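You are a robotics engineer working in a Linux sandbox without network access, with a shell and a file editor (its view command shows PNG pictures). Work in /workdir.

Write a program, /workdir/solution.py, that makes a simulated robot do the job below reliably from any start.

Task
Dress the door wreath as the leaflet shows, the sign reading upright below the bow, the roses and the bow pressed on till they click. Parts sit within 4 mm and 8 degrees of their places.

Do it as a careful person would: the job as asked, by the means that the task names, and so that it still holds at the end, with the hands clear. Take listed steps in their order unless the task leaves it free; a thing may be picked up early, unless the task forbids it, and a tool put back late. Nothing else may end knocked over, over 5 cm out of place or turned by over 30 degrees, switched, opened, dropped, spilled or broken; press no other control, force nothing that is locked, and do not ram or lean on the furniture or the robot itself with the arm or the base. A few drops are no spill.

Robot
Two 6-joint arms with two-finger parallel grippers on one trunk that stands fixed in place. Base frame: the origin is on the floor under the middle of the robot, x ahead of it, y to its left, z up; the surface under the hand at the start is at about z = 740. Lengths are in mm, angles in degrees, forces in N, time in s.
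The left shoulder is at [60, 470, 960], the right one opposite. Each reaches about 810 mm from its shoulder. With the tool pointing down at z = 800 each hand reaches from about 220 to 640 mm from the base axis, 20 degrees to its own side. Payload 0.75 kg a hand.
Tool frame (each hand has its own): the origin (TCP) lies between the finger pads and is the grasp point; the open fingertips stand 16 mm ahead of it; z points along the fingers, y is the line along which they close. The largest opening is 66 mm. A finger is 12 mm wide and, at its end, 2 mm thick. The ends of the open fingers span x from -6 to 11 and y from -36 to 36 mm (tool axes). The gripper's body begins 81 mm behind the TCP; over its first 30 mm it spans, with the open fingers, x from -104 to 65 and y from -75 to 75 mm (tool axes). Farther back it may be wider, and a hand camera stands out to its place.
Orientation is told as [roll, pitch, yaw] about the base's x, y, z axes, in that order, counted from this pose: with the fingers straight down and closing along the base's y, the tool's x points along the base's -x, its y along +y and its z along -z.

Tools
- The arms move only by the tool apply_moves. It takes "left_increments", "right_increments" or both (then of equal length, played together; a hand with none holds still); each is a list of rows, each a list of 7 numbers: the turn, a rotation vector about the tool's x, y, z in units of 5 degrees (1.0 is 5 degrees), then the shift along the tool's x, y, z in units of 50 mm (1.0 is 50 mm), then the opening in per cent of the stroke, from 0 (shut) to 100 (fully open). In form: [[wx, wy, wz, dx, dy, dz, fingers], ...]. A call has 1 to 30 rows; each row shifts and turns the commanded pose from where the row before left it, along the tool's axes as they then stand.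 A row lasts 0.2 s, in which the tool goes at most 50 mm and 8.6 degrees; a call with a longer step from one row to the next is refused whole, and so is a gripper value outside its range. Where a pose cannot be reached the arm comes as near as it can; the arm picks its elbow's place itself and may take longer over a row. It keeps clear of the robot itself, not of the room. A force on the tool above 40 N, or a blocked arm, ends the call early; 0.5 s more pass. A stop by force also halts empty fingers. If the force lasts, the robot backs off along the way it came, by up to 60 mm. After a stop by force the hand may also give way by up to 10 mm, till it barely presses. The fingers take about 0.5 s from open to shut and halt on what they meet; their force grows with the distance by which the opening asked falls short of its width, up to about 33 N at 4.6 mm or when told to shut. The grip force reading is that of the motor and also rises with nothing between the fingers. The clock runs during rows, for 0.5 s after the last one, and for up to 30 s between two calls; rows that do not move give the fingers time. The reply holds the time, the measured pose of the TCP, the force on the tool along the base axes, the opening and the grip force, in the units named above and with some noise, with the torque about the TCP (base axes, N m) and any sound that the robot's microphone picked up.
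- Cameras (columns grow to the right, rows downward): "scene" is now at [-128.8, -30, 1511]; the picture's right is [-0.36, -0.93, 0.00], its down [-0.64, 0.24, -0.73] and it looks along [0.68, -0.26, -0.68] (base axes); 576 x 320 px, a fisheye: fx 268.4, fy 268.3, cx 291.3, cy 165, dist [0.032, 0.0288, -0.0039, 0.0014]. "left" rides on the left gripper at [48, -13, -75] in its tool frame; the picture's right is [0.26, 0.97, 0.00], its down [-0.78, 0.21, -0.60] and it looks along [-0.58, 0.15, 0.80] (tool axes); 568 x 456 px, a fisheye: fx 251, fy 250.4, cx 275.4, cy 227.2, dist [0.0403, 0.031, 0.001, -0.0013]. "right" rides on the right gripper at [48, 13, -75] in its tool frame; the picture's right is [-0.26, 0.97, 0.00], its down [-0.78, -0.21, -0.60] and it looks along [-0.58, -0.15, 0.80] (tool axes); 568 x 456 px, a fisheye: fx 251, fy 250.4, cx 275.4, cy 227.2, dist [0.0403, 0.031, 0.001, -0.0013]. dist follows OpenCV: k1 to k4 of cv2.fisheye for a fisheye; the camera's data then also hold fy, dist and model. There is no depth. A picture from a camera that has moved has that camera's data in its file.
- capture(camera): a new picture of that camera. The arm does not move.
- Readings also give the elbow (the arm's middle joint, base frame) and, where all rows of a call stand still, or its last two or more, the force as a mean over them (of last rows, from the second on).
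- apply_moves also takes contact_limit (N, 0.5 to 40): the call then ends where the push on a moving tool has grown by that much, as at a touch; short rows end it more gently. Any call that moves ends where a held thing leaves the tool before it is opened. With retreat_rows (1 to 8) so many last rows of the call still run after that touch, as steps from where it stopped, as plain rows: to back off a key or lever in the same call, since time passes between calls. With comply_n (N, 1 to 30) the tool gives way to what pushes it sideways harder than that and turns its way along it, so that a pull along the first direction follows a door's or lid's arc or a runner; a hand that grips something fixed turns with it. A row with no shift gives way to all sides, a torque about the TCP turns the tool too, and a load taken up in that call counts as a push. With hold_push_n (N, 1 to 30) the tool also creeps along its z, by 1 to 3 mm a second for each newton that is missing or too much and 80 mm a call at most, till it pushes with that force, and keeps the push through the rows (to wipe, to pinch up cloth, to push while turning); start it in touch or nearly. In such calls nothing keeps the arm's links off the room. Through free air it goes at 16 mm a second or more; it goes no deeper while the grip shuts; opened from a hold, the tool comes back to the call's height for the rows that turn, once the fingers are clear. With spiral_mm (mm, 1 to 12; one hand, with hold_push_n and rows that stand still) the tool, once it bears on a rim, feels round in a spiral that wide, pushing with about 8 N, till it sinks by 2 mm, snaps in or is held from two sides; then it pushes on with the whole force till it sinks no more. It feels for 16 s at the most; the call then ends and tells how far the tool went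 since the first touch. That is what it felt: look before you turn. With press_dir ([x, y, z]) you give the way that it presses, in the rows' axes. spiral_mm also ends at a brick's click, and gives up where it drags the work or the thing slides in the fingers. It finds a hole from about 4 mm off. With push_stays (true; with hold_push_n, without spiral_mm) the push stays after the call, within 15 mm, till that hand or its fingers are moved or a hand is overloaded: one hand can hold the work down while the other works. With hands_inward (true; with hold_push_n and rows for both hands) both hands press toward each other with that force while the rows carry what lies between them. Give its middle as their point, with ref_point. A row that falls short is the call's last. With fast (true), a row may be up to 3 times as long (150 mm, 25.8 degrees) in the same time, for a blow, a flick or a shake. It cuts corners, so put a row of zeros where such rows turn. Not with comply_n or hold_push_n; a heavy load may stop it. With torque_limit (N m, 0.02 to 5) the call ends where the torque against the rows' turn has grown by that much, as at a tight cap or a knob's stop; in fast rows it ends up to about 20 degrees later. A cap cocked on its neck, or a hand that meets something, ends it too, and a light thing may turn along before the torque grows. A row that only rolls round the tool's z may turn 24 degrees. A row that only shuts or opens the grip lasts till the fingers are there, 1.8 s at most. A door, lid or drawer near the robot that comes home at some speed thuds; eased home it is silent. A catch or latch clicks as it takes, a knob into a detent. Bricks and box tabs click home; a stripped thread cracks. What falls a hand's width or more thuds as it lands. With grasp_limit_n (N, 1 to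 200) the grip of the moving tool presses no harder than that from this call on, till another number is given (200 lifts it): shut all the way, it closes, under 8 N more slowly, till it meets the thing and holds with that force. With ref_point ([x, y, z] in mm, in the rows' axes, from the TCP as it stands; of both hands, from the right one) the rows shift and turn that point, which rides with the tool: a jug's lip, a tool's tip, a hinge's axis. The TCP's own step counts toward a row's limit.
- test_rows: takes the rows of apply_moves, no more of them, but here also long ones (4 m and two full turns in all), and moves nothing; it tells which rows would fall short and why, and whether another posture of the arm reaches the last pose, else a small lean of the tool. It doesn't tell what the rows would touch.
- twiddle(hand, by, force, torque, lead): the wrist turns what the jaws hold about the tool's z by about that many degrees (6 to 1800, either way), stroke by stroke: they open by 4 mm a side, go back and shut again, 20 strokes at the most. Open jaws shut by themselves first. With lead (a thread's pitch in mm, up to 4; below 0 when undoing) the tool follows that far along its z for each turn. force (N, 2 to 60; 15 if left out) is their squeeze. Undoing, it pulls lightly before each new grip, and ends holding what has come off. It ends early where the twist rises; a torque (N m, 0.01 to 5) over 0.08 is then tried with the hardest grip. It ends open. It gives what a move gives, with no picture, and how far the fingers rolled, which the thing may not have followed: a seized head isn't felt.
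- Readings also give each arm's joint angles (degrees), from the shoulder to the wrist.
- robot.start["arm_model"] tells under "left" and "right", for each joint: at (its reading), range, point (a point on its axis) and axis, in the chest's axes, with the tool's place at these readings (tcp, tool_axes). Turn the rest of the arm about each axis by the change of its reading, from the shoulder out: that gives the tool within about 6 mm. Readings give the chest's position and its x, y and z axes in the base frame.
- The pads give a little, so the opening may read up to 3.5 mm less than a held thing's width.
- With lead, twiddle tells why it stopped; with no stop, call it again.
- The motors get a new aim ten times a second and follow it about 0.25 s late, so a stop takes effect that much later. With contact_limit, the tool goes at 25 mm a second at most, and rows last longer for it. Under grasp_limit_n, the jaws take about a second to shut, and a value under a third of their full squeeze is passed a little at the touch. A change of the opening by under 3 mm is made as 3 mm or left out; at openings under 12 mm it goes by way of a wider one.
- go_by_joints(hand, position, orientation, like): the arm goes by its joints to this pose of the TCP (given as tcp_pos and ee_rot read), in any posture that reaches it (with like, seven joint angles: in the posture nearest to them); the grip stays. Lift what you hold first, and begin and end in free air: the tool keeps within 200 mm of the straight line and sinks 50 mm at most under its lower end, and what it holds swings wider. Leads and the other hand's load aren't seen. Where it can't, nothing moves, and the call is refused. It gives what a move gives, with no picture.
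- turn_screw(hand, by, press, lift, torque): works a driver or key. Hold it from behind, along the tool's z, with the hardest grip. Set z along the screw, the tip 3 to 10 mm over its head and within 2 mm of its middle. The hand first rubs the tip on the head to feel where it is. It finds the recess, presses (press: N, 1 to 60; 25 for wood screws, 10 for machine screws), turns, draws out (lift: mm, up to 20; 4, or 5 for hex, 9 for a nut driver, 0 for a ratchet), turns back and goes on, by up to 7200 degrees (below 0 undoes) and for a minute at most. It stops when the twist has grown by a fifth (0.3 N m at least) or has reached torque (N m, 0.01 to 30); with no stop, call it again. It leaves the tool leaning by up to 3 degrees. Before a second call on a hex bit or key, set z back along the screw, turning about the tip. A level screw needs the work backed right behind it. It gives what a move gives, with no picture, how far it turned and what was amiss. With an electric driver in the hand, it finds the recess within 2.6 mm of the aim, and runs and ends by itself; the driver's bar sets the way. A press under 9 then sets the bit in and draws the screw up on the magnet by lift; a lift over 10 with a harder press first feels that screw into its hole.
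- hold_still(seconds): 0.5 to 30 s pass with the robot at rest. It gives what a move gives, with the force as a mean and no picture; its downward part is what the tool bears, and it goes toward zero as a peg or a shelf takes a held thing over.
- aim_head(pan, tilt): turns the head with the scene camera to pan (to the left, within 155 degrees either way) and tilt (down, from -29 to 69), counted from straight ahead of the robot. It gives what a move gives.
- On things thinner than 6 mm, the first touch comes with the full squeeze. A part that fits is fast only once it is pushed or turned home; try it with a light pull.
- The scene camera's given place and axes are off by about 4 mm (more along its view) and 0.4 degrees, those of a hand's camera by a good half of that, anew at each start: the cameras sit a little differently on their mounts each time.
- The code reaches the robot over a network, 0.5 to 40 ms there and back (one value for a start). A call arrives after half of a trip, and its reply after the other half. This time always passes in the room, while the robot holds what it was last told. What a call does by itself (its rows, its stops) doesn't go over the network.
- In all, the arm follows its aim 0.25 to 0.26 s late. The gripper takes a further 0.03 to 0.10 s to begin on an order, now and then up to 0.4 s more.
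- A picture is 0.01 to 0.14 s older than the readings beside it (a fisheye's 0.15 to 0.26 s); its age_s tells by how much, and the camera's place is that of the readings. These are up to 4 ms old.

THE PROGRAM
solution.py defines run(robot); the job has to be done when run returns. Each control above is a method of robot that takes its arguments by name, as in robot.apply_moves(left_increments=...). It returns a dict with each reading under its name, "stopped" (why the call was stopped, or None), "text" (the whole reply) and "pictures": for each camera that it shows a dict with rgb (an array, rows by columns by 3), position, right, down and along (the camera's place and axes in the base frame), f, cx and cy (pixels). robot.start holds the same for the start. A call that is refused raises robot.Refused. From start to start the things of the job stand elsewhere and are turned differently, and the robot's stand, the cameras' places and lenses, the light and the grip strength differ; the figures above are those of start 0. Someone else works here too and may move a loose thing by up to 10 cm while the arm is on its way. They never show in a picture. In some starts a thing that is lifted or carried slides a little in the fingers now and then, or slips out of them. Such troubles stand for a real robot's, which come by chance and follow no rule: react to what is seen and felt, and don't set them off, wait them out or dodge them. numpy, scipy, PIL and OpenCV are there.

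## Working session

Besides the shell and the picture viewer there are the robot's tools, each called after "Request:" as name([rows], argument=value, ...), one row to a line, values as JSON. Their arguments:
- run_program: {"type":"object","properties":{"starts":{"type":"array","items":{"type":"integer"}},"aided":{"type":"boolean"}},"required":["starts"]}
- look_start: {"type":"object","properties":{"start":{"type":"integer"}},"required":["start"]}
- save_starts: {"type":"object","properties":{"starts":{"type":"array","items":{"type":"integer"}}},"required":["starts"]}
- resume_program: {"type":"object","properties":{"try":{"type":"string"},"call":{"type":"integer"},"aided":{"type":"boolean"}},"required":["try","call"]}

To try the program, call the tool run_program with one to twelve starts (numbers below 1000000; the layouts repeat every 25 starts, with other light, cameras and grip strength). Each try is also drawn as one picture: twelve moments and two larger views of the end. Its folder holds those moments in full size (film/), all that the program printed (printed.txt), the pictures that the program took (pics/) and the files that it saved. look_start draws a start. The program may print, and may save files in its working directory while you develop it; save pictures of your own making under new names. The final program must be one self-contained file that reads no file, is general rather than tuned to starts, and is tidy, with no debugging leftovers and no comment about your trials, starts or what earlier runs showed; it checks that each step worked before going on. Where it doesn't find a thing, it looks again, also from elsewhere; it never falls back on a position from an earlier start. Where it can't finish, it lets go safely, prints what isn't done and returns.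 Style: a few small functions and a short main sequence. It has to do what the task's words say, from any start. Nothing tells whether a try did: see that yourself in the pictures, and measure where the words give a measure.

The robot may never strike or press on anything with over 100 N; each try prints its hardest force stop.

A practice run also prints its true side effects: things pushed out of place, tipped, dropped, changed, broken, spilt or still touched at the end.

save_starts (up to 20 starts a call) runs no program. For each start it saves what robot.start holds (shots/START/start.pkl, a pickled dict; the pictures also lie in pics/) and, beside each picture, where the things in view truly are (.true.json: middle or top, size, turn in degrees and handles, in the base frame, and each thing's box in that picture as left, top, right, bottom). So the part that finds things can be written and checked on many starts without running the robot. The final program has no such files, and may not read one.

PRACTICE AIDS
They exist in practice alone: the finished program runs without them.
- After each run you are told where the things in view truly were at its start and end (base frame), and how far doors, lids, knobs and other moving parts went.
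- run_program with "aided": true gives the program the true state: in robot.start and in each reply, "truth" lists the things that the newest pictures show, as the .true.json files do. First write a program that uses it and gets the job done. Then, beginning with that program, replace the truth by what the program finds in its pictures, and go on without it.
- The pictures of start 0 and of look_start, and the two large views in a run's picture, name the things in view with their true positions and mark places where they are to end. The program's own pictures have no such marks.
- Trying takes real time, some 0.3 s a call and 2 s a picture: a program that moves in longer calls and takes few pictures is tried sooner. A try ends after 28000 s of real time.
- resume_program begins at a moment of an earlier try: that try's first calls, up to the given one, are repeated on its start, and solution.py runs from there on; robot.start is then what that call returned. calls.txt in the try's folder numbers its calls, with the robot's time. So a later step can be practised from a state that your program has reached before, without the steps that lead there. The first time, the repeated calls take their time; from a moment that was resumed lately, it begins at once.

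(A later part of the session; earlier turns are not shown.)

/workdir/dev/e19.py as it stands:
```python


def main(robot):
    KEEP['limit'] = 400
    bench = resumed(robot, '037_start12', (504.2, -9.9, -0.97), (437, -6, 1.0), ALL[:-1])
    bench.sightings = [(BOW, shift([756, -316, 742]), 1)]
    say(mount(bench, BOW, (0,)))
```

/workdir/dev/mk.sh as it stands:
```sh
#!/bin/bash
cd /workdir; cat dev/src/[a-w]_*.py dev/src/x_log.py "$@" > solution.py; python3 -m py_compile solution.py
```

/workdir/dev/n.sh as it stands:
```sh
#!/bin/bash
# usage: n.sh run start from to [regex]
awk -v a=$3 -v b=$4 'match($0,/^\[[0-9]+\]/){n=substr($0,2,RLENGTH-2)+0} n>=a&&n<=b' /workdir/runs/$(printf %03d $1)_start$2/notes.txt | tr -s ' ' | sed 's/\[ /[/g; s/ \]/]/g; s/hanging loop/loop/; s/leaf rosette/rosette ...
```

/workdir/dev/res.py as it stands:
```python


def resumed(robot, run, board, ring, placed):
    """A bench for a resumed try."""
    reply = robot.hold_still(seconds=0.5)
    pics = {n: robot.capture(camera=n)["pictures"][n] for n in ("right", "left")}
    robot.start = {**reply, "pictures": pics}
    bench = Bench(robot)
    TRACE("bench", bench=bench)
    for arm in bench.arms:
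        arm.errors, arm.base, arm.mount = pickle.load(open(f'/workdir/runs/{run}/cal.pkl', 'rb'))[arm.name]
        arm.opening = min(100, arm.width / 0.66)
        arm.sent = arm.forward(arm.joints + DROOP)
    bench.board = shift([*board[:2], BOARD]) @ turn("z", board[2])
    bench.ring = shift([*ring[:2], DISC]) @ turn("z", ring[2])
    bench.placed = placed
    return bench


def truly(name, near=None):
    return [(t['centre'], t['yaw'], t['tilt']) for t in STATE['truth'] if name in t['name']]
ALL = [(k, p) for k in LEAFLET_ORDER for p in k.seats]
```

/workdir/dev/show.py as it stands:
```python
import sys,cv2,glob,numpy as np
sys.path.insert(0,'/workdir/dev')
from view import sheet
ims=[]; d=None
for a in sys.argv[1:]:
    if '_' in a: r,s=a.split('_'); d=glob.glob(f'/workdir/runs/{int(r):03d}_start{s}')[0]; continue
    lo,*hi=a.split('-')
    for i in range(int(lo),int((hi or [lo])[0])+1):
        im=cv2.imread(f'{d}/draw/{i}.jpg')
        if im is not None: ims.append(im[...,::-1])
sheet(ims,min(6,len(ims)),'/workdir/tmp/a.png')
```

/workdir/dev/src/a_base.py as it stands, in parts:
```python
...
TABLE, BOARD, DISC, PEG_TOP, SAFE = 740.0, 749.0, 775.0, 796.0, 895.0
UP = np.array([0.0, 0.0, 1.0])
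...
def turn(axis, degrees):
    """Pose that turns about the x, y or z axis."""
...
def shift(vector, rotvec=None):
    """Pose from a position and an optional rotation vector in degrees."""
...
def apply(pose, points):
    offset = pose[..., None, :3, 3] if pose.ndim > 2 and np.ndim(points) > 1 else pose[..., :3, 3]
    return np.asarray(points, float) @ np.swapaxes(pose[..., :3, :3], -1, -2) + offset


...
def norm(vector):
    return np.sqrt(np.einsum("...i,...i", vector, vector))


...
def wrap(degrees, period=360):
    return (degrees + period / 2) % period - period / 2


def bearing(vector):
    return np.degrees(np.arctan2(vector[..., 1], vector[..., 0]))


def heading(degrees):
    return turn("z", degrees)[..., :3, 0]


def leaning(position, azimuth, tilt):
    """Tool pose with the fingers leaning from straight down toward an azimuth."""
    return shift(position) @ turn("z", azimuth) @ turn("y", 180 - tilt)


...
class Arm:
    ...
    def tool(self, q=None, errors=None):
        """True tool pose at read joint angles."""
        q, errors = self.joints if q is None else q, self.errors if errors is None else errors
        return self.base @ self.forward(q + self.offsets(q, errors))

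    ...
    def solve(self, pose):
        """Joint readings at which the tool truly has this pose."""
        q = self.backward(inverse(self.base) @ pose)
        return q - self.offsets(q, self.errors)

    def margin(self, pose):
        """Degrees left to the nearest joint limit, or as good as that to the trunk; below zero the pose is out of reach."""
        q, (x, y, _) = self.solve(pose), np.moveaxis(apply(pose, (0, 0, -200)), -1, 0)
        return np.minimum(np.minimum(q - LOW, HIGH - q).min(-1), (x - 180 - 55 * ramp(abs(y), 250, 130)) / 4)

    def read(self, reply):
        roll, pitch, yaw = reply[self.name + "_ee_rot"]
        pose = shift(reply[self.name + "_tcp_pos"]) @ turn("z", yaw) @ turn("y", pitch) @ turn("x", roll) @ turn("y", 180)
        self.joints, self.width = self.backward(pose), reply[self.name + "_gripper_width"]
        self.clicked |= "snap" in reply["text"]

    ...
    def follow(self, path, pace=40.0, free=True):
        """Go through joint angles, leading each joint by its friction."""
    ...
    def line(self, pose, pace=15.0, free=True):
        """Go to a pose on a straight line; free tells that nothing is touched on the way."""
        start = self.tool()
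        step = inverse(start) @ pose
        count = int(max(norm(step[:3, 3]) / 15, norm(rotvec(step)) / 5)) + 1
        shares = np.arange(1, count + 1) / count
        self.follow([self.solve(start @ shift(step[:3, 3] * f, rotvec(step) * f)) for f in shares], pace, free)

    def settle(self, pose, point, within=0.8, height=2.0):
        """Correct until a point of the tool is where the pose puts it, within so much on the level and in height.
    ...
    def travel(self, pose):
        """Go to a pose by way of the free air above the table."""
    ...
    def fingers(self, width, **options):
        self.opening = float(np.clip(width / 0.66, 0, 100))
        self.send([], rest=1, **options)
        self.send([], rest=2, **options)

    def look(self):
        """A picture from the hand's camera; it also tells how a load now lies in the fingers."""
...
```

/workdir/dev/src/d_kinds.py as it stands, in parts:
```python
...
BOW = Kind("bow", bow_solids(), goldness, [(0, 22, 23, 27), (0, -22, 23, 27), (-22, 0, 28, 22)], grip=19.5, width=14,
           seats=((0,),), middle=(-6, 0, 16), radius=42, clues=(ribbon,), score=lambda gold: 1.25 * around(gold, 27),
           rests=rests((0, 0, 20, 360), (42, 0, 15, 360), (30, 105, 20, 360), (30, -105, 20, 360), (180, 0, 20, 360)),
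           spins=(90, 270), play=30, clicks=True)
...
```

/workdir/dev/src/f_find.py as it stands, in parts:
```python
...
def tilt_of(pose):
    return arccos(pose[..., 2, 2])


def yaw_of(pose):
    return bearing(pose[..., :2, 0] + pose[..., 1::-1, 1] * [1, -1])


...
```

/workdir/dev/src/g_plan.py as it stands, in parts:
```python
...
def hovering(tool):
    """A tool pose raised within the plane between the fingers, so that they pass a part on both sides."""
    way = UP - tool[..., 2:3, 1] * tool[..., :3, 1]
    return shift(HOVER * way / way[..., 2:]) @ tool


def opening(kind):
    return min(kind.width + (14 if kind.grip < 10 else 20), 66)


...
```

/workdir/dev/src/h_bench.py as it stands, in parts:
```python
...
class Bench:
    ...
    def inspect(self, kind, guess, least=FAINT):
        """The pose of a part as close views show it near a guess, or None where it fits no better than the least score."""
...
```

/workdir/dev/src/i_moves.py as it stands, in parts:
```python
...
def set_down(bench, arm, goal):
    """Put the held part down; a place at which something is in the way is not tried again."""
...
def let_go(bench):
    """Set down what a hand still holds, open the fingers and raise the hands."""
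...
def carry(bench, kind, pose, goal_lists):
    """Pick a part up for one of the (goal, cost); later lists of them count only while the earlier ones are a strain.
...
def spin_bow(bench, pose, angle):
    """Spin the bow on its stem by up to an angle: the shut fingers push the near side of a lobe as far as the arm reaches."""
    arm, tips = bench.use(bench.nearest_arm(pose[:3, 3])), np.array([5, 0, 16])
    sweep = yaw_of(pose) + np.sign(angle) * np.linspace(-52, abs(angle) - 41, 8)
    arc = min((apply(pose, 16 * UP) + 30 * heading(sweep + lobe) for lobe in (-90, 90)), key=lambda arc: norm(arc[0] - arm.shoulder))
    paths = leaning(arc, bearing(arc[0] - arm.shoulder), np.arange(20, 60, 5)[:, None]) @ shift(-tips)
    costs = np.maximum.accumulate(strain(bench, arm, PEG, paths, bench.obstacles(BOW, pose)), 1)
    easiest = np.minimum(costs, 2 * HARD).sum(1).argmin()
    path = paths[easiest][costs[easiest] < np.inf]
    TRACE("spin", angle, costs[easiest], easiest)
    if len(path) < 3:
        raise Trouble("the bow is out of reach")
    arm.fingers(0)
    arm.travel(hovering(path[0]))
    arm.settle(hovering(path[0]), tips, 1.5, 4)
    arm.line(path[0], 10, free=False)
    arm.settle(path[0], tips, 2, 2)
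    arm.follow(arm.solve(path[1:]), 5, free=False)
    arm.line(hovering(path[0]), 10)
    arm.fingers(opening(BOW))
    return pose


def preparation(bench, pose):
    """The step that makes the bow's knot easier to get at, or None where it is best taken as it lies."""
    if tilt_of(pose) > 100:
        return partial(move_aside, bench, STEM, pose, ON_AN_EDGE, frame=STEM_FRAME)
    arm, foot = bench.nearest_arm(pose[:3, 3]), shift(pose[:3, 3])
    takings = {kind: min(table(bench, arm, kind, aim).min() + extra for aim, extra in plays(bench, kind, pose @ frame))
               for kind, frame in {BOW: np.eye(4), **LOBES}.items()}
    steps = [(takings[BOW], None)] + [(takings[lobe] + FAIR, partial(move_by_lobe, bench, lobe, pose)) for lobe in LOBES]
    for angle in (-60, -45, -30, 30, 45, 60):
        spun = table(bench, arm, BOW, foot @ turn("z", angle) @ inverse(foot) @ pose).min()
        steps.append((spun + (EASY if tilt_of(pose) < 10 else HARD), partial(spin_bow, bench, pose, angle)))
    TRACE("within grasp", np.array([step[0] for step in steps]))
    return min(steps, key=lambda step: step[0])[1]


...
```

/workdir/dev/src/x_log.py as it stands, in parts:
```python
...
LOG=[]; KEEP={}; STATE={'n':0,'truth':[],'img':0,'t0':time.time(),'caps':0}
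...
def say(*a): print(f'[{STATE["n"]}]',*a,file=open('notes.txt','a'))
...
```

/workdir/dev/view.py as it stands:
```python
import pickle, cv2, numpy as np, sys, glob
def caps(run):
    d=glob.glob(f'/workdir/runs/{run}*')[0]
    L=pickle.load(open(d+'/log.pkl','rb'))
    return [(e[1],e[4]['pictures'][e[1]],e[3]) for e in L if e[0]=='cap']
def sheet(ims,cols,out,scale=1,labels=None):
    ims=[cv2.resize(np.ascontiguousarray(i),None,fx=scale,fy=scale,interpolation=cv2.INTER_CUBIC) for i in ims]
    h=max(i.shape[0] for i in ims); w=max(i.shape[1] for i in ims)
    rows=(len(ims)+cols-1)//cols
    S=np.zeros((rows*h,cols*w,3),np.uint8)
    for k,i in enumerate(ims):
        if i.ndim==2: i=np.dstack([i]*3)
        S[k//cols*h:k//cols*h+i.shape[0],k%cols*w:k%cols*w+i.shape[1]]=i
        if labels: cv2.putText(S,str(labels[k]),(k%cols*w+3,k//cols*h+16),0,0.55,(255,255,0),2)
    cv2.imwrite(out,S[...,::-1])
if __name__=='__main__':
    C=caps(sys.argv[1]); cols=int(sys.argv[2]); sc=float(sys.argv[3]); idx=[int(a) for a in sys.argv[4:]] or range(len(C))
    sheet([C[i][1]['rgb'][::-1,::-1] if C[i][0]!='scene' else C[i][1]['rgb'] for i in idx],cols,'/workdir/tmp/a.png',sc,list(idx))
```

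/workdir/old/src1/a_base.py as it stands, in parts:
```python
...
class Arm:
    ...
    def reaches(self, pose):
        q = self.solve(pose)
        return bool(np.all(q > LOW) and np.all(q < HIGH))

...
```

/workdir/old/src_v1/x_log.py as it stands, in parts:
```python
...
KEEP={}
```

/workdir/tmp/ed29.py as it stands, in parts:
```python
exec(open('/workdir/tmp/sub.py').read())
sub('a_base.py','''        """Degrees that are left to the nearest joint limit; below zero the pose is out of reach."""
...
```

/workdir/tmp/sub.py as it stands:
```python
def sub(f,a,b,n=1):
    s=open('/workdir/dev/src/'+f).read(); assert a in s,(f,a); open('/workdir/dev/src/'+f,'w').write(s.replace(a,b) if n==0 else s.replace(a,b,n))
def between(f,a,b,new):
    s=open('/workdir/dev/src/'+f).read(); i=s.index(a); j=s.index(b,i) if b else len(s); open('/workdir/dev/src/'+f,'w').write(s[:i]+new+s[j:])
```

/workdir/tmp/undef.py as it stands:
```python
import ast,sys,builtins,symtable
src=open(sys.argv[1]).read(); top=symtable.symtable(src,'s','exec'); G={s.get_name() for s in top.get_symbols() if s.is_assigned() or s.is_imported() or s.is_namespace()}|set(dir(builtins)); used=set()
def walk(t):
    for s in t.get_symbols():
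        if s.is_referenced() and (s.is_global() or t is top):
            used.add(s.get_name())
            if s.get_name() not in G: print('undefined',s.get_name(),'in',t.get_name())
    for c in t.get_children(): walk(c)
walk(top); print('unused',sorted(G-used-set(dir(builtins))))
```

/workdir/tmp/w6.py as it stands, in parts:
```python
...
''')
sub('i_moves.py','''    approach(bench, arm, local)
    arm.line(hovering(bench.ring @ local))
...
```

```bash
cd /workdir && W=170 dev/n.sh 41 12 0 400 | grep -v '] ring'
```

```text
[3] bench
[3] reach bow (0,) right [2.4322157752014375, 2.914899383879602]
[21] note right [('bow', 741, -315, 0.98)]
[34] inspect bow 0.55 [756.5 -316.1 743] 0 -5 parterr [-2.5 3 3] T 0 yaw 0 #4
[34] within grasp [14.2 inf inf 8.8 10.7 inf inf inf inf]
[34] spin -60 [10.9 10.9 10.9 10.9 10.9 10.9 10.9 10.9] 5
[58] inspect bow 0.52 [762.5 -318.8 746.2] 24 -31 parterr [-2.5 7.8 21.2] T 22 yaw 2 #7
[58] within grasp [11.3 inf inf 21 21 22.1 inf inf inf]
[69] check loop 0.47 [-1 -0.7 4.3] 11.3 -1.4 ringerr [-5.7 3.2] 0.2 parterr [-6.2 2.5 14.8] T 8 yaw 0 #11
[69] plan bow 1 right 30.2
[69] plan bow 73 right 17.6
[69] plan bow 145 right 17.6
[75] last look bow 0.43 [-1.8 -0.2 -0.1] parterr [-4.3 7.5 21.1] T 22 yaw 1 #12
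[78] settle 0 [0.5 1.4 4.9]
[79] settle 1 [1.4 2.1 6]
[82] grab bow 0.0 [0.4 -3.7 -0.4] [6.6 63.2 52.7 46.4 23.3 -67.6]
[82] TROUBLE the fingers did not close on the bow as they should
[89] reach bow (0,) right [2.626568443513582, 2.8123079372714654]
[107] note right [('bow', 741, -324, 0.98)]
[118] inspect bow 0.5 [763.6 -319.4 745.1] 23 -32 parterr [-2.4 8.4 20.1] T 22 yaw 2 #16
[118] within grasp [13.6 inf inf 21.4 22.3 26.3 inf inf inf]
[129] check loop 0.45 [-1.2 -0.7 4.5] 11.1 -1.3 ringerr [-5.7 3.2] 0.2 parterr [-6.4 2.7 14.7] T 8 yaw 0 #20
[129] plan bow 1 right 34.3
[129] plan bow 73 right 20.5
[129] plan bow 145 right 20.5
[136] last look bow 0.51 [-2.9 -0.7 0.5] parterr [-5.2 7.7 20.6] T 22 yaw 2 #21
[146] grab bow 0.0 [2.4 0.9 5] [6.7 64.9 46.8 33.4 30.2 125.4]
[146] TROUBLE the fingers did not close on the bow as they should
[153] reach bow (0,) right [2.6635051583560485, 2.8115695157176477]
[171] note right [('bow', 753, -306, 1.0)]
[182] inspect bow 0.5 [764.9 -313.3 743.8] 0 -44 parterr [-3.7 2.1 3.8] T 0 yaw 0 #25
[182] within grasp [12.1 inf inf 12.4 9.6 13.3 inf inf inf]
[182] spin -45 [4.8 4.8 4.8 5 5.9 7 8.4 9.8] 5
[208] inspect bow 0.5 [759.1 -300.2 746] 23 -62 parterr [0.8 6.6 21] T 22 yaw 2 #28
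[208] within grasp [8.5 inf inf inf 21.9 21.4 inf inf inf]
[219] check loop 0.46 [-1.6 -1.5 5.2] 11.6 -0.5 ringerr [-5.6 3.2] 0.2 parterr [-6.7 1.9 15.7] T 8 yaw 1 #32
[219] plan bow 1 right 12.6
[219] plan bow 73 right 12.6
[219] plan bow 145 right 12.6
[225] last look bow 0.47 [-1.9 -0.3 0] parterr [-1.1 6.3 21] T 22 yaw 2 #33
[228] settle 0 [1.3 0.4 6]
[229] settle 1 [1.4 0.4 6.2]
[232] grab bow 12.8 [1.4 0.7 3] [5.9 64.1 55.9 75.4 25.8 -70]
[235] in_hand bow 0.28 [-1.9 -1.4 -0.2] [2.3 0.5 -3] #34
[235] goal 70 6.5
[240] in_hand bow 0.37 [-2.5 0.5 -0] [-3.1 0.2 1] #35
[262] inspect bow 0.55 [603.1 -251.4 750.8] 1 -29 parterr [-3.4 2.5 1.8] T 0 yaw 0 #38
[262] within grasp [0.5 inf inf 3.4 3.4 3.4 4 4.6 4.5]
[274] check loop 0.47 [-1.4 -1.6 4.8] 11.4 -0.5 ringerr [-5.7 3] 0.2 parterr [-6.6 1.6 15.3] T 8 yaw 1 #42
[274] plan bow 1 right 3.7
[280] last look bow 0.46 [-0.5 -0 0.4] parterr [-3.9 2.4 2.2] T 0 yaw 0 #43
[287] grab bow 12.8 [1.2 0.5 0.4] [12.9 44.7 83.9 53.2 33.7 -91.6]
[290] in_hand bow 0.34 [-0.8 -0 -0.6] [0.2 -0.1 -0.5] #44
[290] goal 0 3.0
[294] in_hand bow 0.37 [-0.7 -0.4 -0.7] [0.9 0.1 -0.6] #45
[297] in_hand bow 0.37 [-0.6 -0.4 -0.6] [1 0.2 -0.6] #47
[303] hover [0.3 -0.4 13.7] [35 62 38 36 60 -70] TRUE [-1 -0.5 11.5] tilt 2 yaw 0
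[304] sink 4.36
[304] seek False [0.7 0.7 4.4]
[305] press 13 False [0.3 1 2]
[306] press 18 False [0.2 1 1.9]
[307] press 23 False [0.2 0.7 1.7]
[308] >> ['heard: snap'] None
[308] press 28 True [0.1 0.7 0.8]
[328] check bow 0.52 [0.3 -0.1 0.2] 0.4 -0.4 ringerr [-5.5 3.9] 0.2 parterr [-5.3 2.7 0.6] T 0 yaw 0 #52
[328] None
[328] real time 268.8785662651062 cpu 73.075177878 pictures 63
```

```bash
cd /workdir && cat tmp/rt.py; python3 tmp/rt.py 41 12 bow 1; python3 dev/show.py 41_12 2-7; ls runs/041_start12
```

```text
import pickle,sys,numpy as np
L=pickle.load(open(f'/workdir/runs/{int(sys.argv[1]):03d}_start{sys.argv[2]}/log.pkl','rb'))
name=sys.argv[3] if len(sys.argv)>3 else 'vine'; th=float(sys.argv[4]) if len(sys.argv)>4 else 3
last=None; out=[]
for i,(n,kw,r) in enumerate(L,1):
    for t in r.get('truth',[]):
        if name in t['name']:
            v=np.array([*t['centre'],t['yaw'],t['tilt']])
            if last is None or abs(v-last).max()>=th: last=v; out.append(f"{i}:{v.astype(int).tolist()}")
print(' '.join(out))
1:[747, -318, 754, -95, 0] 43:[760, -310, 757, -115, 23] 44:[755, -320, 757, -123, 22] 81:[768, -323, 763, -130, 43] 82:[768, -323, 763, -130, 42] 83:[755, -321, 757, -123, 22] 84:[756, -321, 757, -124, 22] 143:[756, -318, 756, -123, 13] 144:[757, -316, 755, -123, 5] 145:[764, -315, 761, -140, 29] 146:[764, -315, 761, -139, 28] 147:[757, -309, 754, -133, 14] 149:[760, -307, 754, -134, 0] 190:[761, -305, 754, -136, 1] 191:[762, -304, 754, -138, 1] 192:[762, -304, 754, -139, 3] 193:[753, -295, 757, -153, 23] 194:[753, -296, 757, -154, 22] 231:[757, -294, 761, -161, 25] 232:[757, -294, 761, -162, 25] 233:[757, -295, 787, -162, 25] 234:[757, -295, 788, -162, 25] 236:[757, -294, 867, -162, 25] 237:[598, -249, 874, -120, 9] 238:[593, -249, 811, -119,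 9] 241:[596, -249, 770, -119, 3] 242:[596, -248, 764, -119, 3] 243:[596, -248, 763, -119, 0] 286:[597, -248, 763, -119, 0] 288:[597, -247, 792, -119, 1] 289:[597, -247, 793, -119, 1] 291:[596, -247, 865, -118, 0] 292:[532, -6, 869, -89, 1] 293:[534, -8, 869, -89, 1] 295:[529, -7, 819, -89, 2] 296:[529, -8, 819, -89, 2] 298:[531, -9, 814, -89, 2] 299:[530, -8, 813, -88, 2] 300:[530, -9, 812, -89, 2] 301:[529, -8, 812, -89, 2] 302:[530, -8, 813, -89, 2] 304:[530, -7, 804, -89, 2] 305:[530, -7, 801, -89, 0] 308:[530, -8, 800, -89, 0] 309:[530, -7, 800, -89, 0]
cal.pkl
calls.txt
draw
film
film.png
log.pkl
notes.txt
pics
printed.txt
solution.py
```

View /workdir/tmp/a.png

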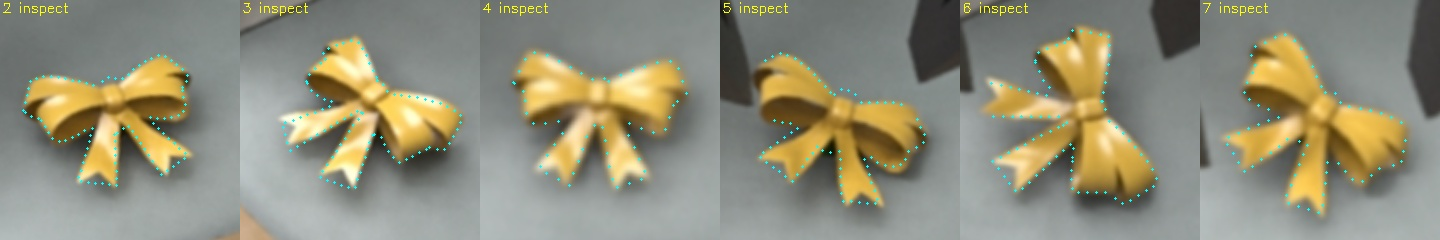

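```bash
cd /workdir && cat > dev/e20.py <<'EOF'


def btrue(arm):
    r = STATE['spy'].r and LOG[-1][2]
    t = [t for t in r.get('truth', []) if 'bow' in t['name']]
    return t and (np.array(t[0]['centre']).astype(int).tolist(), int(t[0]['yaw']) + 90, t[0]['tilt'])


def main(robot):
    KEEP['limit'] = 1500
    bench = resumed(robot, '037_start12', (504.2, -9.9, -0.97), (437, -6, 1.0), ALL[:-1])
    arm, tips = bench.arms[0], np.array([5, 0, 16])
    pose = shift([603, -251, 750])
    for yaw, z, r, start, tilt in VARIANTS:
        goal = shift([600, -490, TABLE]) @ turn('z', yaw)
        for _ in range(5):
            try:
                pose = bench.inspect(BOW, pose)
                if tilt_of(pose) < 8 and abs(wrap(yaw_of(pose) - yaw)) < 10 and norm((pose - goal)[:2, 3]) < 25:
                    break
                a, index, g, like = carry(bench, BOW, pose, [[(goal, 0)] + [(goal @ turn('z', d), 20) for d in (-90, 90)]])
                set_down(bench, a, g)
                pose = g
            except Trouble as t:
                say(t); let_go(bench)
        angle = -60
        sweep = yaw_of(pose) + np.sign(angle) * np.linspace(-start, abs(angle) - 31, 9)
        arc = min((apply(pose, z * UP) + r * heading(sweep + lobe) for lobe in (-90, 90)), key=lambda arc: norm(arc[0] - arm.shoulder))
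        path = leaning(arc, bearing(arc[0] - arm.shoulder), tilt) @ shift(-tips)
        say('VARIANT', yaw, z, r, start, tilt, pose[:3, 3], btrue(arm), arm.margin(path).min())
        try:
            arm.fingers(0)
            arm.travel(hovering(path[0]))
            arm.settle(hovering(path[0]), tips, 1.5, 4)
            arm.look()
            arm.line(path[0], 10, free=False)
            arm.settle(path[0], tips, 2, 2)
            for p in path:
                arm.follow([arm.solve(p)], 5, free=False)
                say('  STEP', apply(arm.tool(), tips) - pose[:3, 3], btrue(arm))
            arm.line(hovering(path[0]), 10)
            arm.fingers(opening(BOW))
            say('  END', btrue(arm))
        except Trouble as t:
            say(t); let_go(bench)


VARIANTS = [(0, 16, 30, 52, 45), (0, 21, 30, 52, 45), (0, 25, 30, 52, 45), (0, 21, 24, 62, 45), (180, 16, 30, 56, 45), (180, 21, 30, 56, 45), (180, 12, 30, 56, 45)]
EOF
dev/mk.sh dev/res.py dev/e20.py
```

```text
(no output)
```

Request:
resume_program(try="041_start12", call=262, aided=true)

```text
start 12: the program ran to its end; ended at 377 s after 18 calls; force stops 0; side effects: none; picture: runs/042_start12/film.png
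truly, at the start (base frame, mm): vine ring middle [503.0, -13.0, 772.0], turned -91.0 degrees; leaf rosette middle [685.0, 338.0, 754.0], turned 112.0 degrees; leaf rosette middle [633.0, 196.0, 754.0], turned -66.0 degrees; leaf rosette middle [532.0, 352.0, 754.0], turned 177.0 degrees; leaf rosette middle [480.0, 222.0, 754.0], turned -102.0 degrees; welcome sign middle [397.0, 254.0, 761.0], turned -91.0 degrees; hanging loop middle [605.0, -220.0, 754.0], turned 114.0 degrees; red rose head middle [332.0, -138.0, 771.0], turned -165.0 degrees; red rose head middle [458.0, -287.0, 771.0], turned -91.0 degrees; red rose head middle [590.0, -323.0, 771.0], turned 59.0 degrees; red rose head middle [539.0, -508.0, 762.0], turned -137.0 degrees; white rose head middle [309.0, 118.0, 760.0], turned -7.0 degrees; white rose head middle [505.0, -178.0, 769.0], turned 84.0 degrees; white rose head middle [386.0, -464.0, 760.0], turned -153.0 degrees; gold bow middle [747.0, -318.0, 754.0], turned -95.0 degrees; wreath board middle [508.0, -13.0, 749.0], turned -91.0 degrees
truly, at the end (base frame, mm): vine ring middle [444.0, -14.0, 772.0], turned -90.0 degrees; leaf rosette middle [685.0, 338.0, 754.0], turned 112.0 degrees; leaf rosette middle [633.0, 196.0, 754.0], turned -66.0 degrees; leaf rosette middle [532.0, 352.0, 754.0], turned 177.0 degrees; leaf rosette middle [374.0, -89.0, 780.0], turned -90.0 degrees; welcome sign middle [397.0, 254.0, 761.0], turned -91.0 degrees; hanging loop middle [605.0, -220.0, 754.0], turned 114.0 degrees; red rose head middle [332.0, -138.0, 771.0], turned -165.0 degrees; red rose head middle [458.0, -287.0, 771.0], turned -91.0 degrees; red rose head middle [551.0, -261.0, 771.0], turned 57.0 degrees; red rose head middle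 [539.0, -508.0, 762.0], turned -137.0 degrees; white rose head middle [309.0, 118.0, 760.0], turned -7.0 degrees; white rose head middle [505.0, -178.0, 769.0], turned 84.0 degrees; white rose head middle [386.0, -464.0, 760.0], turned -153.0 degrees; folded pink t-shirt middle [495.0, 525.0, 771.0], turned -89.0 degrees; folded pink t-shirt middle [505.0, 529.0, 750.0], turned -91.0 degrees
Traceback (most recent call last):
  File "solution.py", line 1773, in run
    try: main(spy)
         ~~~~^^^^^
  File "solution.py", line 1819, in main
    if tilt_of(pose) < 8 and abs(wrap(yaw_of(pose) - yaw)) < 10 and norm((pose - goal)[:2, 3]) < 25:
       ~~~~~~~^^^^^^
  File "solution.py", line 817, in tilt_of
    return arccos(pose[..., 2, 2])
                  ~~~~^^^^^^^^^^^
TypeError: 'NoneType' object is not subscriptable
```

```bash
cd /workdir && W=170 dev/n.sh 42 12 0 1400 'VARIANT|STEP|END|the |Error'
```

```text
TypeError: 'NoneType' object is not subscriptable
```

Request:
resume_program(try="041_start12", call=1767, aided=true)

```text
start 12: the program ran to its end; ended at 2878 s after 338 calls; force stops 0; side effects: none; picture: runs/043_start12/film.png
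truly, at the start (base frame, mm): vine ring middle [503.0, -13.0, 772.0], turned -91.0 degrees; leaf rosette middle [685.0, 338.0, 754.0], turned 112.0 degrees; leaf rosette middle [633.0, 196.0, 754.0], turned -66.0 degrees; leaf rosette middle [532.0, 352.0, 754.0], turned 177.0 degrees; leaf rosette middle [480.0, 222.0, 754.0], turned -102.0 degrees; welcome sign middle [397.0, 254.0, 761.0], turned -91.0 degrees; hanging loop middle [605.0, -220.0, 754.0], turned 114.0 degrees; red rose head middle [332.0, -138.0, 771.0], turned -165.0 degrees; red rose head middle [458.0, -287.0, 771.0], turned -91.0 degrees; red rose head middle [590.0, -323.0, 771.0], turned 59.0 degrees; red rose head middle [539.0, -508.0, 762.0], turned -137.0 degrees; white rose head middle [309.0, 118.0, 760.0], turned -7.0 degrees; white rose head middle [505.0, -178.0, 769.0], turned 84.0 degrees; white rose head middle [386.0, -464.0, 760.0], turned -153.0 degrees; gold bow middle [747.0, -318.0, 754.0], turned -95.0 degrees; wreath board middle [508.0, -13.0, 749.0], turned -91.0 degrees
truly, at the end (base frame, mm): vine ring middle [443.0, -9.0, 772.0], turned -89.0 degrees; leaf rosette middle [515.0, 66.0, 780.0], turned 54.0 degrees; leaf rosette middle [512.0, -80.0, 780.0], turned -162.0 degrees; leaf rosette middle [368.0, 63.0, 780.0], turned 127.0 degrees; leaf rosette middle [374.0, -86.0, 780.0], turned -90.0 degrees; welcome sign middle [442.0, -9.0, 777.0], turned -89.0 degrees; hanging loop middle [574.0, -7.0, 777.0], turned -90.0 degrees; red rose head middle [512.0, 63.0, 808.0], turned -70.0 degrees; red rose head middle [370.0, 60.0, 808.0], turned -130.0 degrees; red rose head middle [515.0, -78.0, 808.0], turned 112.0 degrees; red rose head middle [374.0,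 -82.0, 808.0], turned -80.0 degrees; white rose head middle [343.0, -12.0, 807.0], turned -10.0 degrees; white rose head middle [445.0, -109.0, 807.0], turned 96.0 degrees; white rose head middle [440.0, 91.0, 807.0], turned -15.0 degrees; gold bow middle [592.0, -492.0, 754.0], turned -90.0 degrees; folded pink t-shirt middle [495.0, 525.0, 771.0], turned -89.0 degrees
```

```bash
cd /workdir && W=170 dev/n.sh 43 12 0 1400 'VARIANT|STEP|END|the |Error'
```

```text
[61] VARIANT 0 16 30 52 45 [602.3 -490.2 741.9] ([592, -492, 754], 0, 0) -10.521426002087026
[67] the right arm stopped short: out of reach
[75] the right arm stopped short: out of reach
[82] the right arm stopped short: out of reach
[89] the right arm stopped short: out of reach
[96] the right arm stopped short: out of reach
[103] the right arm stopped short: out of reach
[109] VARIANT 0 21 30 52 45 [602.3 -490.2 741.9] ([592, -492, 754], 0, 0) -10.438929269310108
[112] the right arm stopped short: out of reach
[119] the right arm stopped short: out of reach
[126] the right arm stopped short: out of reach
[133] the right arm stopped short: out of reach
[140] the right arm stopped short: out of reach
[147] the right arm stopped short: out of reach
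[153] VARIANT 0 25 30 52 45 [602.3 -490.2 741.9] ([592, -492, 754], 0, 0) -12.212374809111395
[156] the right arm stopped short: out of reach
[163] the right arm stopped short: out of reach
[170] the right arm stopped short: out of reach
[177] the right arm stopped short: out of reach
[184] the right arm stopped short: out of reach
[191] the right arm stopped short: out of reach
[197] VARIANT 0 21 24 62 45 [602.3 -490.2 741.9] ([592, -492, 754], 0, 0) -10.361121238245147
[200] the right arm stopped short: out of reach
[207] the right arm stopped short: out of reach
[214] the right arm stopped short: out of reach
[221] the right arm stopped short: out of reach
[228] the right arm stopped short: out of reach
[235] the right arm stopped short: out of reach
[241] VARIANT 180 16 30 56 45 [602.3 -490.2 741.9] ([592, -492, 754], 0, 0) -12.212374809111395
[244] the right arm stopped short: out of reach
[251] the right arm stopped short: out of reach
[258] the right arm stopped short: out of reach
[265] the right arm stopped short: out of reach
[272] the right arm stopped short: out of reach
[279] the right arm stopped short: out of reach
[285] VARIANT 180 21 30 56 45 [602.3 -490.2 741.9] ([592, -492, 754], 0, 0) -10.255510527520272
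[288] the right arm stopped short: out of reach
[295] the right arm stopped short: out of reach
[302] the right arm stopped short: out of reach
[309] the right arm stopped short: out of reach
[316] the right arm stopped short: out of reach
[323] the right arm stopped short: out of reach
[329] VARIANT 180 12 30 56 45 [602.3 -490.2 741.9] ([592, -492, 754], 0, 0) -12.212374809111395
[332] the right arm stopped short: out of reach
```

```bash
cd /workdir && python3 - <<'EOF'
s=open('dev/e20.py').read()
s=s.replace("turn('z', yaw)\n","turn('z', yaw + 55)\n").replace("yaw_of(pose) - yaw))","yaw_of(pose) - yaw - 55))")
s=s.replace("norm(arc[0] - arm.shoulder))","arc[0] @ heading(55))").replace("bearing(arc[0] - arm.shoulder), tilt","55, tilt")
s=s.replace("        try:\n            arm.fingers(0)","        assert arm.margin(path).min() > 0\n        try:\n            arm.fingers(0)")
open('dev/e20.py','w').write(s)
EOF
dev/mk.sh dev/res.py dev/e20.py
```

```text
(no output)
```

Request:
resume_program(try="041_start12", call=1767, aided=true)

```text
start 12: the program ran to its end; ended at 3157 s after 507 calls; force stops 0; side effects: none; picture: runs/044_start12/film.png
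truly, at the start (base frame, mm): vine ring middle [503.0, -13.0, 772.0], turned -91.0 degrees; leaf rosette middle [685.0, 338.0, 754.0], turned 112.0 degrees; leaf rosette middle [633.0, 196.0, 754.0], turned -66.0 degrees; leaf rosette middle [532.0, 352.0, 754.0], turned 177.0 degrees; leaf rosette middle [480.0, 222.0, 754.0], turned -102.0 degrees; welcome sign middle [397.0, 254.0, 761.0], turned -91.0 degrees; hanging loop middle [605.0, -220.0, 754.0], turned 114.0 degrees; red rose head middle [332.0, -138.0, 771.0], turned -165.0 degrees; red rose head middle [458.0, -287.0, 771.0], turned -91.0 degrees; red rose head middle [590.0, -323.0, 771.0], turned 59.0 degrees; red rose head middle [539.0, -508.0, 762.0], turned -137.0 degrees; white rose head middle [309.0, 118.0, 760.0], turned -7.0 degrees; white rose head middle [505.0, -178.0, 769.0], turned 84.0 degrees; white rose head middle [386.0, -464.0, 760.0], turned -153.0 degrees; gold bow middle [747.0, -318.0, 754.0], turned -95.0 degrees; wreath board middle [508.0, -13.0, 749.0], turned -91.0 degrees
truly, at the end (base frame, mm): vine ring middle [443.0, -9.0, 772.0], turned -89.0 degrees; leaf rosette middle [515.0, 66.0, 780.0], turned 54.0 degrees; leaf rosette middle [512.0, -80.0, 780.0], turned -162.0 degrees; leaf rosette middle [368.0, 63.0, 780.0], turned 127.0 degrees; leaf rosette middle [374.0, -86.0, 780.0], turned -90.0 degrees; welcome sign middle [442.0, -9.0, 777.0], turned -89.0 degrees; hanging loop middle [574.0, -7.0, 777.0], turned -90.0 degrees; red rose head middle [512.0, 63.0, 808.0], turned -70.0 degrees; red rose head middle [370.0, 60.0, 808.0], turned -130.0 degrees; red rose head middle [515.0, -78.0, 808.0], turned 112.0 degrees; red rose head middle [374.0,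 -82.0, 808.0], turned -80.0 degrees; white rose head middle [343.0, -12.0, 807.0], turned -10.0 degrees; white rose head middle [445.0, -109.0, 807.0], turned 96.0 degrees; white rose head middle [440.0, 91.0, 807.0], turned -15.0 degrees; gold bow middle [615.0, -490.0, 754.0], turned 72.0 degrees; folded pink t-shirt middle [495.0, 525.0, 771.0], turned -89.0 degrees
```

```bash
cd /workdir && W=170 dev/n.sh 44 12 0 1400 'VARIANT|STEP|END|the |Error'
```

```text
[59] VARIANT 0 16 30 52 45 [601.5 -490.1 742.5] ([598, -503, 754], 55, 0) 25.245602849273993
[68] STEP [-28.9 -7.8 16] ([598, -503, 754], 55, 0)
[69] STEP [-28.6 -4 16.5] ([598, -503, 754], 55, 0)
[70] STEP [-28.5 1.3 16.2] ([597, -501, 755], 52, 4)
[71] STEP [-27.1 6 16.4] ([597, -500, 755], 46, 8)
[72] STEP [-26.1 10.8 16.6] ([596, -498, 756], 41, 12)
[73] STEP [-25 16.2 16.7] ([595, -495, 757], 38, 19)
[74] STEP [-21.8 19.2 16.3] ([595, -494, 757], 35, 23)
[75] STEP [-17.4 21.8 17] ([598, -492, 757], 32, 23)
[76] STEP [-13.3 23.5 17.2] ([601, -491, 757], 31, 23)
[79] END ([602, -497, 754], 30, 0)
[137] VARIANT 0 21 30 52 45 [603.4 -489.6 742.6] ([600, -502, 754], 56, 0) 25.73719164292058
[147] STEP [-27.2 -10.2 21.6] ([600, -502, 754], 56, 0)
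[148] STEP [-29.4 -4.1 22.4] ([600, -502, 754], 56, 0)
[149] STEP [-28.8 1 21.2] ([600, -502, 754], 56, 0)
[150] STEP [-28 6.9 22.1] ([599, -501, 754], 48, 1)
[151] STEP [-27.8 13.1 20.7] ([597, -499, 755], 40, 5)
[152] STEP [-25.4 18.2 21.5] ([597, -497, 755], 33, 7)
[153] STEP [-22.3 22.5 21.8] ([597, -496, 756], 28, 11)
[154] STEP [-18 25.4 22.1] ([597, -495, 756], 25, 13)
[155] STEP [-14.5 29 21.8] ([597, -495, 756], 24, 15)
[158] END ([597, -499, 754], 23, 0)
[214] VARIANT 0 25 30 52 45 [602 -489.5 742.8] ([598, -502, 754], 56, 0) 26.529796311745436
[223] STEP [-27.1 -9.3 25.4] ([598, -502, 754], 56, 0)
[224] STEP [-29.6 -3.6 25.2] ([598, -502, 754], 56, 0)
[225] STEP [-30.1 1.8 24.5] ([598, -502, 754], 56, 0)
[226] STEP [-29.2 7.3 25.4] ([599, -502, 754], 55, 0)
[227] STEP [-28.3 13.4 25] ([599, -501, 754], 51, 3)
[228] STEP [-27.4 17.2 24] ([599, -500, 755], 49, 6)
[229] STEP [-23.3 19.7 24.3] ([599, -501, 754], 49, 6)
[230] STEP [-18.7 23.9 23.7] ([601, -500, 756], 49, 10)
[231] STEP [-15.5 26.8 24.4] ([601, -502, 755], 48, 5)
[234] END ([602, -503, 754], 47, 0)
[249] VARIANT 0 21 24 62 45 [607.5 -491.4 742.2] ([602, -503, 754], 47, 0) 24.18603892317129
[259] STEP [-23.3 -7.5 20.5] ([602, -503, 754], 47, 0)
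[260] STEP [-24.7 -3.4 19.5] ([602, -503, 754], 47, 0)
[261] STEP [-24.1 0.7 21.3] ([602, -503, 754], 47, 0)
[262] STEP [-22.9 6.6 21.2] ([602, -502, 755], 45, 4)
[263] STEP [-21.7 10.6 21.7] ([601, -500, 755], 42, 9)
[264] STEP [-19.9 14.7 20.7] ([601, -498, 756], 39, 16)
[265] STEP [-17.6 18.3 19.7] ([601, -495, 757], 35, 23)
[266] STEP [-14.1 19.3 19.9] ([603, -494, 757], 33, 23)
[267] STEP [-8.6 21.9 20.8] ([608, -493, 757], 30, 23)
[270] END ([609, -499, 754], 29, 0)
[326] VARIANT 180 16 30 56 45 [598.9 -488.3 742.5] ([610, -480, 754], 235, 0) 25.56487665132567
[335] STEP [-28.4 -9.6 15.9] ([610, -480, 754], 235, 0)
[336] STEP [-27.6 -6.3 16.6] ([610, -480, 754], 235, 0)
[337] STEP [-27.8 -0.9 16.1] ([610, -481, 754], 229, 0)
[338] STEP [-27.7 5.3 16.4] ([611, -482, 754], 217, 0)
[339] STEP [-26.8 9.9 16.7] ([612, -483, 754], 208, 0)
[340] STEP [-25.1 15.9 15.8] ([613, -484, 754], 197, 0)
[341] STEP [-22.2 20.3 16.6] ([613, -485, 754], 187, 0)
[342] STEP [-17.6 23.4 16.7] ([613, -486, 754], 176, 0)
[343] STEP [-12.8 27.3 16.8] ([613, -488, 754], 163, 0)
[346] END ([613, -488, 754], 163, 0)
[406] VARIANT 180 21 30 56 45 [600.1 -489.7 742] ([611, -482, 754], 236, 0) 26.057176397274112
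[415] STEP [-27.6 -10.3 21.1] ([611, -482, 754], 236, 0)
[416] STEP [-29 -5.2 21] ([611, -482, 754], 236, 0)
[417] STEP [-29 1 21.6] ([611, -481, 754], 233, 3)
[418] STEP [-28.8 6.6 21.1] ([612, -481, 754], 228, 9)
[419] STEP [-27.2 11.8 20.6] ([613, -480, 754], 225, 15)
[420] STEP [-26.1 17.2 20.6] ([612, -479, 754], 223, 24)
[421] STEP [-23.6 21.4 20.4] ([615, -477, 754], 221, 25)
[422] STEP [-18.9 25.1 21.2] ([618, -475, 754], 219, 25)
[423] STEP [-14.2 27.8 21.4] ([622, -474, 754], 217, 25)
[426] END ([623, -474, 753], 218, 23)
[487] VARIANT 180 12 30 56 45 [600.6 -489.8 742.5] ([612, -482, 754], 234, 0) 24.707693356883325
[496] STEP [-26.2 -9.6 11.6] ([612, -482, 754], 234, 0)
[497] STEP [-27.9 -3.9 11.7] ([612, -482, 754], 234, 0)
[498] STEP [-28.2 1.7 11.1] ([613, -483, 754], 224, 0)
[499] STEP [-27.1 6.9 12] ([614, -484, 754], 214, 0)
[500] STEP [-26.2 12.5 11.9] ([615, -485, 754], 204, 0)
[501] STEP [-24.1 16.9 12.7] ([615, -486, 754], 195, 0)
[502] STEP [-21.7 22.5 11] ([616, -487, 754], 184, 0)
[503] STEP [-17.3 25.1 11.6] ([616, -488, 754], 175, 0)
[504] STEP [-12.5 28.8 11.9] ([616, -490, 754], 164, 0)
[507] END ([615, -490, 754], 162, 0)
```

```bash
cd /workdir && python3 - <<'EOF'
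s=open('dev/e20.py').read()
a=s.index("        angle = -60"); b=s.index("        path = leaning")
s=s[:a]+"""        sweep = yaw_of(pose) + np.sign(start) * np.linspace(abs(start), abs(start) + 71, 6)
        arc = apply(pose, z * UP) + r * heading(sweep)
"""+s[b:]
s=s.replace("arm.line(hovering(path[0]), 10)","arm.line(path[-1] @ shift([0, 0, -45]), 10)")
s=s[:s.index("VARIANTS = ")]+"VARIANTS = [(0, 8, 37, 131, 45), (0, 11, 37, -131, 45), (0, 14, 35, 131, 45), (0, 9, 33, -131, 40), (30, 9, 35, 131, 45), (-30, 9, 35, 131, 45), (180, 9, 34, 34, 45), (150, 9, 34, -34, 45), (210, 9, 34, -34, 45)]\n"
open('dev/e20.py','w').write(s)
EOF
dev/mk.sh dev/res.py dev/e20.py
```

```text
(no output)
```

Request:
resume_program(try="041_start12", call=1767, aided=true)

```text
start 12: the program ran to its end; ended at 3451 s after 697 calls; force stops 0; side effects: none; picture: runs/045_start12/film.png
truly, at the start (base frame, mm): vine ring middle [503.0, -13.0, 772.0], turned -91.0 degrees; leaf rosette middle [685.0, 338.0, 754.0], turned 112.0 degrees; leaf rosette middle [633.0, 196.0, 754.0], turned -66.0 degrees; leaf rosette middle [532.0, 352.0, 754.0], turned 177.0 degrees; leaf rosette middle [480.0, 222.0, 754.0], turned -102.0 degrees; welcome sign middle [397.0, 254.0, 761.0], turned -91.0 degrees; hanging loop middle [605.0, -220.0, 754.0], turned 114.0 degrees; red rose head middle [332.0, -138.0, 771.0], turned -165.0 degrees; red rose head middle [458.0, -287.0, 771.0], turned -91.0 degrees; red rose head middle [590.0, -323.0, 771.0], turned 59.0 degrees; red rose head middle [539.0, -508.0, 762.0], turned -137.0 degrees; white rose head middle [309.0, 118.0, 760.0], turned -7.0 degrees; white rose head middle [505.0, -178.0, 769.0], turned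 84.0 degrees; white rose head middle [386.0, -464.0, 760.0], turned -153.0 degrees; gold bow middle [747.0, -318.0, 754.0], turned -95.0 degrees; wreath board middle [508.0, -13.0, 749.0], turned -91.0 degrees
truly, at the end (base frame, mm): vine ring middle [443.0, -9.0, 772.0], turned -89.0 degrees; leaf rosette middle [515.0, 66.0, 780.0], turned 54.0 degrees; leaf rosette middle [512.0, -80.0, 780.0], turned -162.0 degrees; leaf rosette middle [368.0, 63.0, 780.0], turned 127.0 degrees; leaf rosette middle [374.0, -86.0, 780.0], turned -90.0 degrees; welcome sign middle [442.0, -9.0, 777.0], turned -89.0 degrees; hanging loop middle [574.0, -7.0, 777.0], turned -90.0 degrees; red rose head middle [512.0, 63.0, 808.0], turned -70.0 degrees; red rose head middle [370.0, 60.0, 808.0], turned -130.0 degrees; red rose head middle [515.0, -78.0, 808.0], turned 112.0 degrees; red rose head middle [374.0, -82.0, 808.0], turned -80.0 degrees; white rose head middle [343.0, -12.0, 807.0], turned -10.0 degrees; white rose head middle [445.0, -109.0, 807.0], turned 96.0 degrees; white rose head middle [440.0, 91.0, 807.0], turned -15.0 degrees; gold bow middle [612.0, -483.0, 754.0], turned 121.0 degrees; folded pink t-shirt middle [495.0, 525.0, 771.0], turned -89.0 degrees
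```

```bash
cd /workdir && W=170 dev/n.sh 45 12 0 1400 'VARIANT|STEP|END|the |Error' | sed 's/^\[[0-9]*\] STEP.*(\[[-0-9, ]*\], \(.*\))/\1;/' | tr '\n' ' ' | sed 's/\[[0-9]*\] VARIANT/\n/g'
```

```text
 0 8 37 131 45 [600.2 -489.6 742.5] ([596, -502, 754], 55, 0) 21.03398568313527 55, 0; 68, 2; 81, 0; 93, 0; 106, 0; 122, 1; [84] END ([609, -502, 754], 123, 0) 
 0 11 37 -131 45 [600.9 -490 742.3] ([597, -502, 754], 56, 0) 18.913533865006308 56, 0; 48, 0; 37, 0; 24, 0; 12, 0; -3, 0; [159] END ([593, -491, 754], -3, 0) 
 0 14 35 131 45 [600.5 -489.3 742.5] ([597, -502, 754], 55, 0) 21.84525874180317 55, 0; 61, 0; 75, 0; 89, 0; 102, 0; 116, 0; [238] END ([609, -504, 754], 116, 0) 
 0 9 33 -131 40 [601.1 -489.3 742.5] ([597, -502, 754], 56, 0) 20.05124665837001 54, 0; 44, 1; 33, 0; 22, 0; 8, 0; -5, 0; [315] END ([593, -490, 754], -5, 0) 
 30 9 35 131 45 [603.9 -490.1 742.6] ([606, -505, 754], 85, 0) 18.21546786782087 85, 0; 92, 0; 105, 0; 119, 0; 133, 0; 141, 2; [388] END ([625, -501, 754], 139, 0) 
 -30 9 35 131 45 [603.5 -490.7 742.4] ([595, -498, 754], 25, 0) 23.17322852964022 27, 1; 36, 1; 47, 6; 58, 7; 72, 7; 86, 7; [464] END ([608, -502, 754], 88, 0) 
 180 9 34 34 45 [601.4 -491.1 742.4] ([612, -483, 754], 236, 0) 16.384090992730457 236, 0; 236, 0; 245, 0; 258, 0; -87, 0; -73, 0; [543] END ([605, -479, 754], -73, 0) 
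 150 9 34 -34 45 [601.8 -489.5 742.4] ([616, -486, 754], 205, 0) 23.52954058881629 205, 0; 205, 0; 193, 0; 181, 0; 166, 0; 151, 0; [617] END ([616, -494, 754], 150, 0) 
 210 9 34 -34 45 [599.8 -489.3 743.2] ([605, -480, 754], 265, 0) 23.461900116100004 265, 0; 265, 0; 253, 0; 238, 0; 224, 0; 211, 0; [697] END ([612, -483, 754], 211, 0) 
```

```bash
cd /workdir && cat > tmp/ed.py <<'EOF'
exec(open('/workdir/tmp/sub.py').read())
sub('i_moves.py','''the shut fingers push the near side of a lobe as far as the arm reaches."""''','''the shut fingers push a lobe or a tail, low down, as far as the arm reaches."""''')
between('i_moves.py','    sweep = yaw_of(pose) + np.sign','    paths = leaning','''    sweeps = yaw_of(pose) + np.sign(angle) * np.add.outer((36, 131), np.linspace(0, abs(angle) + 13, 8))
    arc = min(apply(pose, 10 * UP) + 35 * heading(sweeps), key=lambda arc: norm(arc - arm.shoulder).mean())
''')
sub('i_moves.py','''    arm.line(hovering(path[0]), 10)
    arm.fingers(opening(BOW))''','''    arm.line(path[-1] @ shift([0, 0, -45]), 10)
    arm.fingers(opening(BOW))''')
sub('i_moves.py','(-60, -45, -30, 30, 45, 60)','(-75, -60, -45, -30, 30, 45, 60, 75)')
EOF
python3 tmp/ed.py; dev/mk.sh dev/res.py dev/e19.py; python3 tmp/undef.py solution.py
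```

```text
unused ['truly']
```

Request:
resume_program(try="037_start12", call=1505, aided=true)

```text
start 12: the program ran to its end; ended at 2189 s after 120 calls; force stops 0; side effects: none; picture: runs/046_start12/film.png
truly, at the start (base frame, mm): vine ring middle [503.0, -13.0, 772.0], turned -91.0 degrees; leaf rosette middle [685.0, 338.0, 754.0], turned 112.0 degrees; leaf rosette middle [633.0, 196.0, 754.0], turned -66.0 degrees; leaf rosette middle [532.0, 352.0, 754.0], turned 177.0 degrees; leaf rosette middle [480.0, 222.0, 754.0], turned -102.0 degrees; welcome sign middle [397.0, 254.0, 761.0], turned -91.0 degrees; hanging loop middle [605.0, -220.0, 754.0], turned 114.0 degrees; red rose head middle [332.0, -138.0, 771.0], turned -165.0 degrees; red rose head middle [458.0, -287.0, 771.0], turned -91.0 degrees; red rose head middle [590.0, -323.0, 771.0], turned 59.0 degrees; red rose head middle [539.0, -508.0, 762.0], turned -137.0 degrees; white rose head middle [309.0, 118.0, 760.0], turned -7.0 degrees; white rose head middle [505.0, -178.0, 769.0], turned 84.0 degrees; white rose head middle [386.0, -464.0, 760.0], turned -153.0 degrees; gold bow middle [747.0, -318.0, 754.0], turned -95.0 degrees; wreath board middle [508.0, -13.0, 749.0], turned -91.0 degrees
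truly, at the end (base frame, mm): vine ring middle [443.0, -9.0, 772.0], turned -89.0 degrees; leaf rosette middle [515.0, 66.0, 780.0], turned 54.0 degrees; leaf rosette middle [512.0, -80.0, 780.0], turned -162.0 degrees; leaf rosette middle [368.0, 63.0, 780.0], turned 127.0 degrees; leaf rosette middle [374.0, -86.0, 780.0], turned -90.0 degrees; welcome sign middle [442.0, -9.0, 777.0], turned -89.0 degrees; hanging loop middle [575.0, -7.0, 779.0], turned -91.0 degrees; red rose head middle [512.0, 63.0, 808.0], turned -70.0 degrees; red rose head middle [371.0, 60.0, 808.0], turned -130.0 degrees; red rose head middle [515.0, -78.0, 808.0], turned 112.0 degrees; red rose head middle [374.0, -82.0, 808.0], turned -80.0 degrees; white rose head middle [343.0, -12.0, 807.0], turned -10.0 degrees; white rose head middle [445.0, -109.0, 807.0], turned 96.0 degrees; white rose head middle [441.0, 91.0, 807.0], turned -15.0 degrees; gold bow middle [530.0, -7.0, 800.0], turned -88.0 degrees; wreath board middle [508.0, -13.0, 749.0], turned -91.0 degrees
```

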